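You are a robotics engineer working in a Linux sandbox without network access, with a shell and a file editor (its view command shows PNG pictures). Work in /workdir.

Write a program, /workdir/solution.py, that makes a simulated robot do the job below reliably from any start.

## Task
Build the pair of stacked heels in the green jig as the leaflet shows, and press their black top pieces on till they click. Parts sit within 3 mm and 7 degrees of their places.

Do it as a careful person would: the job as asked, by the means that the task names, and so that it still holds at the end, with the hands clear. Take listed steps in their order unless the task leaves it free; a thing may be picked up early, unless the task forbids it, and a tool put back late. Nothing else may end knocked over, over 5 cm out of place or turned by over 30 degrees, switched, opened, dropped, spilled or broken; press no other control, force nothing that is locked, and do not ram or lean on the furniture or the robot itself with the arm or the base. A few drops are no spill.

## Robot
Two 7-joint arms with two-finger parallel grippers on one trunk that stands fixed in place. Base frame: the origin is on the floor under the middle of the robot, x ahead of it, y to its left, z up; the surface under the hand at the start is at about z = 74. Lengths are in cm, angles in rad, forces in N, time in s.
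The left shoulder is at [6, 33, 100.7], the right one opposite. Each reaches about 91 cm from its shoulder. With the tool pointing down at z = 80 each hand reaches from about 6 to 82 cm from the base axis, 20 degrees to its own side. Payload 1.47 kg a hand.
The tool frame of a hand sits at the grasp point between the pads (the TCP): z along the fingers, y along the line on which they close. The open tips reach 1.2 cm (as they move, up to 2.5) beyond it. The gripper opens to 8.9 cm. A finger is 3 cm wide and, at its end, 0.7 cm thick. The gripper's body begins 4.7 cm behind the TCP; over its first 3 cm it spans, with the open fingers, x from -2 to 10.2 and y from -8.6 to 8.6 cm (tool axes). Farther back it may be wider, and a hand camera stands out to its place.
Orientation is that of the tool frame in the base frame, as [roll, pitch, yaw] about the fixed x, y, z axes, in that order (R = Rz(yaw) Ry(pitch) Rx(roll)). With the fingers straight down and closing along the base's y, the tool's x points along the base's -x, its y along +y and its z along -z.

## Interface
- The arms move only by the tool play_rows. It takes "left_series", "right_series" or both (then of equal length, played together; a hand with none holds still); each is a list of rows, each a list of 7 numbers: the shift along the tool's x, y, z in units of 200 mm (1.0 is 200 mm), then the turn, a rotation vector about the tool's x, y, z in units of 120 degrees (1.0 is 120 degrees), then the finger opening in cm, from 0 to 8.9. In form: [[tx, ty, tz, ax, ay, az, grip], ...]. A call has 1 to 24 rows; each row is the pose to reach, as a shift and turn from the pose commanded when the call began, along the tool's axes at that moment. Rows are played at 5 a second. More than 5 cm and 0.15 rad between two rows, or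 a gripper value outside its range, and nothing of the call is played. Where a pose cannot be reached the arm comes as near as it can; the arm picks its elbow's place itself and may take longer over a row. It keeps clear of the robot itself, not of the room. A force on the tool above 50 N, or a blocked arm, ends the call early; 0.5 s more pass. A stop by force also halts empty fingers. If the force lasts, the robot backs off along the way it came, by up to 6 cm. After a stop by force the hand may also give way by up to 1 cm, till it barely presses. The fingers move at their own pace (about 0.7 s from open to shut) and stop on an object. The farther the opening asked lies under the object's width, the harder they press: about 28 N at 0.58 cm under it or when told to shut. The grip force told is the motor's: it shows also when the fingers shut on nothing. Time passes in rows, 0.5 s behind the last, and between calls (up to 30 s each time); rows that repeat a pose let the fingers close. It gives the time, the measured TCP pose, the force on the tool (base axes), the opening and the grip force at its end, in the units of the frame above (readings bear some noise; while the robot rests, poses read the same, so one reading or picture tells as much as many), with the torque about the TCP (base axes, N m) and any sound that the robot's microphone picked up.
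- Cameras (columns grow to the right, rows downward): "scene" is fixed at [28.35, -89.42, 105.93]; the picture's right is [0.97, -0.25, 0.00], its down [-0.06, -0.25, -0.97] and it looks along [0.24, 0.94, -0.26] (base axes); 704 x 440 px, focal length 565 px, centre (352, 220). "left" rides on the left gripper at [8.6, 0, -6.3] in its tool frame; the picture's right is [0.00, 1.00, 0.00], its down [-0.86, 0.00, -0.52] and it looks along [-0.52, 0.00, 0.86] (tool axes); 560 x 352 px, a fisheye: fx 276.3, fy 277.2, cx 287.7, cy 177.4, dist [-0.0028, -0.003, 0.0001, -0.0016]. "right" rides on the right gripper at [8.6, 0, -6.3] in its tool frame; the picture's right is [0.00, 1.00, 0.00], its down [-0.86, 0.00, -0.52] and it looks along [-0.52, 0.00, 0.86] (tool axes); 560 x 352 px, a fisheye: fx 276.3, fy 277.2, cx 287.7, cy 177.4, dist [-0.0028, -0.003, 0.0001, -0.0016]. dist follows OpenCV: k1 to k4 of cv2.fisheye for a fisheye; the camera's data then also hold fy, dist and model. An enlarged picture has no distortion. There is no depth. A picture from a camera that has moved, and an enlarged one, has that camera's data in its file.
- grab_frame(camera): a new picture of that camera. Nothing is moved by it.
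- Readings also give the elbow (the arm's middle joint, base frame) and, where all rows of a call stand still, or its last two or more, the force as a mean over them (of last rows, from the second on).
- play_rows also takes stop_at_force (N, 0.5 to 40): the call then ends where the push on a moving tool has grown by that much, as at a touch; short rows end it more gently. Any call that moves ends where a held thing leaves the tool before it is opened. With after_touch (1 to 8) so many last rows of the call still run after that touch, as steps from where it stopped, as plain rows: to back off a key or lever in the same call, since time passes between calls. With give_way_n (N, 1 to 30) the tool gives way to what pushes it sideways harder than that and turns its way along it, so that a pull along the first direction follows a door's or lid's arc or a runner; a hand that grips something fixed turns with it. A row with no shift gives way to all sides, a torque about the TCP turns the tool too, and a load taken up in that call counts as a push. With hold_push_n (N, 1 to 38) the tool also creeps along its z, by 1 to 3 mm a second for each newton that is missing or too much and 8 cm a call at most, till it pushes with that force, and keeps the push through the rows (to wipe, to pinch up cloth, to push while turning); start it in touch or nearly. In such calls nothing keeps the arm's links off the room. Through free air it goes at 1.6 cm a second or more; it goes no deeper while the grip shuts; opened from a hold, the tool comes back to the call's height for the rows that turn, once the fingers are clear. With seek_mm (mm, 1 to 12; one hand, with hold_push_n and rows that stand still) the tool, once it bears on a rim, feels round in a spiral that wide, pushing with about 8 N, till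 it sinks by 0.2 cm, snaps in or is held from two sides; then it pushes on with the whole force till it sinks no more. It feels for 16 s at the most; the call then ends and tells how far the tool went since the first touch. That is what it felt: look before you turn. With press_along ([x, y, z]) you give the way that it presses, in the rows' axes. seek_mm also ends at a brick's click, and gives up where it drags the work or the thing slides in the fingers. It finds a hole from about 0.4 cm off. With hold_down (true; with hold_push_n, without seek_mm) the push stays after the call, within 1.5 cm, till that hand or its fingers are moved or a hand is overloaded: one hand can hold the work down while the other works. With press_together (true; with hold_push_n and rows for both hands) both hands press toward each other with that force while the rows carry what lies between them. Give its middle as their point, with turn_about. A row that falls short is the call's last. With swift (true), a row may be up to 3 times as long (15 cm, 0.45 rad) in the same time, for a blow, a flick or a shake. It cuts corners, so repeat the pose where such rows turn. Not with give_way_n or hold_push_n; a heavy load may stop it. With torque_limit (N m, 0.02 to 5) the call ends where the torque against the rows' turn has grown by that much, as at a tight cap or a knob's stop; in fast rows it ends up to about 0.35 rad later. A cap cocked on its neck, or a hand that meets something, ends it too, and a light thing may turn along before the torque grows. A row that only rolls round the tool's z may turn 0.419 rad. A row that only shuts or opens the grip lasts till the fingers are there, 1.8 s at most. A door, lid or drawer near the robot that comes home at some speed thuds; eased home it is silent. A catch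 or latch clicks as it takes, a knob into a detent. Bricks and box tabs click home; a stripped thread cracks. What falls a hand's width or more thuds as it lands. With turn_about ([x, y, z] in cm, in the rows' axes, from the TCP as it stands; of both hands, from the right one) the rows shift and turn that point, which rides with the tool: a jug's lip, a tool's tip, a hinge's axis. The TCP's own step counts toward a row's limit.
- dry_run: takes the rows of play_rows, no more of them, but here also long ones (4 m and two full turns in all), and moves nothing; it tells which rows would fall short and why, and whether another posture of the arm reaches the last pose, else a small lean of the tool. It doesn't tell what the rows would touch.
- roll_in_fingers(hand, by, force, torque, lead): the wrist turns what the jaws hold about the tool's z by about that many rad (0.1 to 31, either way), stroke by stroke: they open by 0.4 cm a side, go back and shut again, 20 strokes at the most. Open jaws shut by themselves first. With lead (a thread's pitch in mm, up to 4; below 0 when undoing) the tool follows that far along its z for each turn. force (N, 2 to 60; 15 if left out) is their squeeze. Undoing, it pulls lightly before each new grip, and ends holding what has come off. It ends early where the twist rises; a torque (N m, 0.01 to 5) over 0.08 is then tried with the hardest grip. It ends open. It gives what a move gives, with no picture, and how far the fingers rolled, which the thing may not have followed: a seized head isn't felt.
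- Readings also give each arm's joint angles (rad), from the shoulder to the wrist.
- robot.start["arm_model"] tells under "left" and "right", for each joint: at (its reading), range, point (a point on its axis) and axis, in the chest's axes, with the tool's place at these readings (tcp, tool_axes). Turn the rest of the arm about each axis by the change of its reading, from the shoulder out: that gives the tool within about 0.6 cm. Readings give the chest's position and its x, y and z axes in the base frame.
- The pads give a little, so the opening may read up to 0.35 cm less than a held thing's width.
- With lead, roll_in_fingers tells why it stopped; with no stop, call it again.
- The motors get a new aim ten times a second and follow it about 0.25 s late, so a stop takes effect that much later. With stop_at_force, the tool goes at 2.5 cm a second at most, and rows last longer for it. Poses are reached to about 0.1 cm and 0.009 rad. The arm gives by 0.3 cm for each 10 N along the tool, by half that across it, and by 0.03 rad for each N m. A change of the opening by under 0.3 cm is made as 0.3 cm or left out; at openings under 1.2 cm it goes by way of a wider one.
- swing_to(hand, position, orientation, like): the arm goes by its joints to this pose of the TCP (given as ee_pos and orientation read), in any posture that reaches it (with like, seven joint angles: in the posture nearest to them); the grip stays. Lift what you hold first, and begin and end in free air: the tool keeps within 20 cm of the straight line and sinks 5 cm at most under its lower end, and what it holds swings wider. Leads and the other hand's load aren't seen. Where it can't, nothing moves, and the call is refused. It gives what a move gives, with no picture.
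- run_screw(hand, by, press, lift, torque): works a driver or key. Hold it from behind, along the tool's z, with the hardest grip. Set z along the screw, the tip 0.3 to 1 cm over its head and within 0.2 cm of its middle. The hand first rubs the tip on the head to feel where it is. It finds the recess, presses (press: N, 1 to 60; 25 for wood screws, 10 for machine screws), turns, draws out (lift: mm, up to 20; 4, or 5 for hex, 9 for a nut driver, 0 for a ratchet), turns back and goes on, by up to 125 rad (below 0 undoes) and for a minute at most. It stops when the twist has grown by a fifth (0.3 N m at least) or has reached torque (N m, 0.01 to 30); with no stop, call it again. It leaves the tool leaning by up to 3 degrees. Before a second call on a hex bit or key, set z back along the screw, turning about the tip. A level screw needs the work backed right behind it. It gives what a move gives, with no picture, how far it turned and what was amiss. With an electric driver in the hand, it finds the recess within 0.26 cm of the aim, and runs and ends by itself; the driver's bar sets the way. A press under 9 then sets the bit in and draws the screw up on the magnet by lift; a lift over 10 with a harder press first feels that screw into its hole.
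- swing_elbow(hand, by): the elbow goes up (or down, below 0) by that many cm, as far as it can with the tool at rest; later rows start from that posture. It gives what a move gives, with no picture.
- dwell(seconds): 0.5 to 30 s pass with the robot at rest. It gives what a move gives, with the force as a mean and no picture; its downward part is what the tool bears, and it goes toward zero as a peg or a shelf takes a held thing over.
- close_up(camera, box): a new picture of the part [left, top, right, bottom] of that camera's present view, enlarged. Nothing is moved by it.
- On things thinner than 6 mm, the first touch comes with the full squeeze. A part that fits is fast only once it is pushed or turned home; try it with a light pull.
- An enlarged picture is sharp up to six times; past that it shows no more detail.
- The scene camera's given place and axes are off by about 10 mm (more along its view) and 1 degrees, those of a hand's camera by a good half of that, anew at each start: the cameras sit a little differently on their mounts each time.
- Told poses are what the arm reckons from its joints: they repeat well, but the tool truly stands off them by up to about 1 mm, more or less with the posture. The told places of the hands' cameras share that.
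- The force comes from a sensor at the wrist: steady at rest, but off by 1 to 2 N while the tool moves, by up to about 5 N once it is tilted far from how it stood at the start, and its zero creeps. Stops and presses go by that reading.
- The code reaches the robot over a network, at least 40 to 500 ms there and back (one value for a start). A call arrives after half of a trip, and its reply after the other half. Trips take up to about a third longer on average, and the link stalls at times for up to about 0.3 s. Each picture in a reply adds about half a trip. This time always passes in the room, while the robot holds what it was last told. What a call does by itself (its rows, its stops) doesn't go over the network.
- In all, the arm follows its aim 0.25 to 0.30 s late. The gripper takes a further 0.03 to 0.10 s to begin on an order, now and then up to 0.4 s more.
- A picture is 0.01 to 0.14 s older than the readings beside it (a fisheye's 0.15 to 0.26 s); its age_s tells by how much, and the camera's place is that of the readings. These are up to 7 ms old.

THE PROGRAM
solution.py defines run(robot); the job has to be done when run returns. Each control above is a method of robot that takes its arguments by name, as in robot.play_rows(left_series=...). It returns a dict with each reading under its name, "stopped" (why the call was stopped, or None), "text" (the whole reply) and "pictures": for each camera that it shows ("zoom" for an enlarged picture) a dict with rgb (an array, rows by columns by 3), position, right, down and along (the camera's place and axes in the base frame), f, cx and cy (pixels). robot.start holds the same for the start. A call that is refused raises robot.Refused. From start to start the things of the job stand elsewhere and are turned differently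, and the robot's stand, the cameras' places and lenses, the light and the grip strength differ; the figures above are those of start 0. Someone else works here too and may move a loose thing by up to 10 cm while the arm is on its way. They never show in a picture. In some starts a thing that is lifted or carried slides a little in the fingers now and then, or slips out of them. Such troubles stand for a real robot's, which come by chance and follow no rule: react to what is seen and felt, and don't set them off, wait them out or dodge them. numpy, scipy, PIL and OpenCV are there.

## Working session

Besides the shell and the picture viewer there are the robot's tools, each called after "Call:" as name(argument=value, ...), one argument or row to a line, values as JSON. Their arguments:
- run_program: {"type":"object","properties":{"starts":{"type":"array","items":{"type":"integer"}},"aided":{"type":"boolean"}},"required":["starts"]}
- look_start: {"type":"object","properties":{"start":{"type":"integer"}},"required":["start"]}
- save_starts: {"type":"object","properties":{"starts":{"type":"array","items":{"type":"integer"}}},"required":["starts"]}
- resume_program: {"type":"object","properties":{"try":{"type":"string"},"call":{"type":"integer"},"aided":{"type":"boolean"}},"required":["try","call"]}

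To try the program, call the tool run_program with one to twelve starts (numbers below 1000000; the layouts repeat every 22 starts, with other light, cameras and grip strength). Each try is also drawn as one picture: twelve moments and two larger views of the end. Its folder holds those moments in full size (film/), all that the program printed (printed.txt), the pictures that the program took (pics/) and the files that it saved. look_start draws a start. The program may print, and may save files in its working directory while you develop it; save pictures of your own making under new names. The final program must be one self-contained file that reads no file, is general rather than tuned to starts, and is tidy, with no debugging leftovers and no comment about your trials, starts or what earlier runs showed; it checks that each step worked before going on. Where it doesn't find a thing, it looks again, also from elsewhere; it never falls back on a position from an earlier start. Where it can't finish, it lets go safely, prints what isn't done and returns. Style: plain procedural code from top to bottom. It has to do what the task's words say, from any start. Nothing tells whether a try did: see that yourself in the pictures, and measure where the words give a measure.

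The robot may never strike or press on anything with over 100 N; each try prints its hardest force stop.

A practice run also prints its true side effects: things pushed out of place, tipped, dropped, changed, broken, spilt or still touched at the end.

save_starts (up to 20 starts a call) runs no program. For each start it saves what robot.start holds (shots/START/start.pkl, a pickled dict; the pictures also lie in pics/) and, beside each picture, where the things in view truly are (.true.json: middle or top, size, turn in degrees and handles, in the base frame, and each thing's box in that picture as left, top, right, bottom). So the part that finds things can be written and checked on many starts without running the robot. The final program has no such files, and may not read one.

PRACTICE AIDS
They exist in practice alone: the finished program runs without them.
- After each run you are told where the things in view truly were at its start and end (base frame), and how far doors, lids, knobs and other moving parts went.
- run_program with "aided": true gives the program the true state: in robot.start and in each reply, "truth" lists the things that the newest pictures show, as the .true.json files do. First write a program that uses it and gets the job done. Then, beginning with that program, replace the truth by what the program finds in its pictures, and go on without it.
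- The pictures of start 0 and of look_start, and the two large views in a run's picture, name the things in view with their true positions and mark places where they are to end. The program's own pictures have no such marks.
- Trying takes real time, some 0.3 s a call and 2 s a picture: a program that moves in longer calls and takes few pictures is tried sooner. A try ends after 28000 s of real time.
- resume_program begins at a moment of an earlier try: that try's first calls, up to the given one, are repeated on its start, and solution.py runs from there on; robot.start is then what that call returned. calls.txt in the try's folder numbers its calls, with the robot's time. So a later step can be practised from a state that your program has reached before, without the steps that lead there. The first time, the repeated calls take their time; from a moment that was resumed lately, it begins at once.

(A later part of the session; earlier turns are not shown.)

View /tmp/a.png

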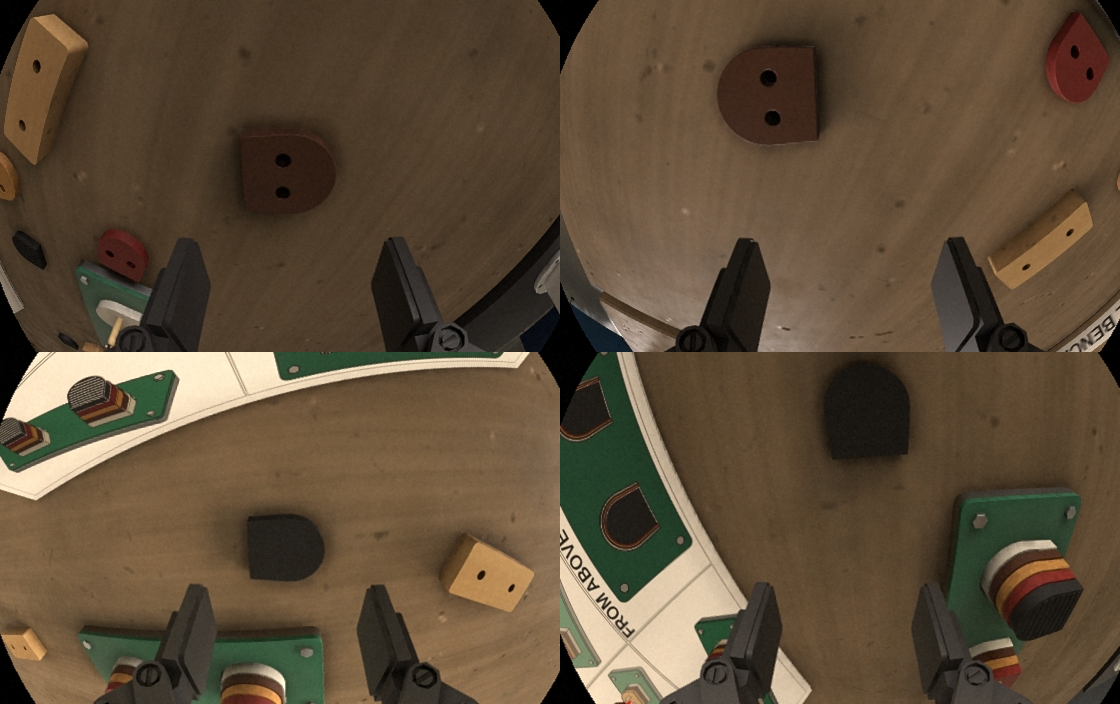

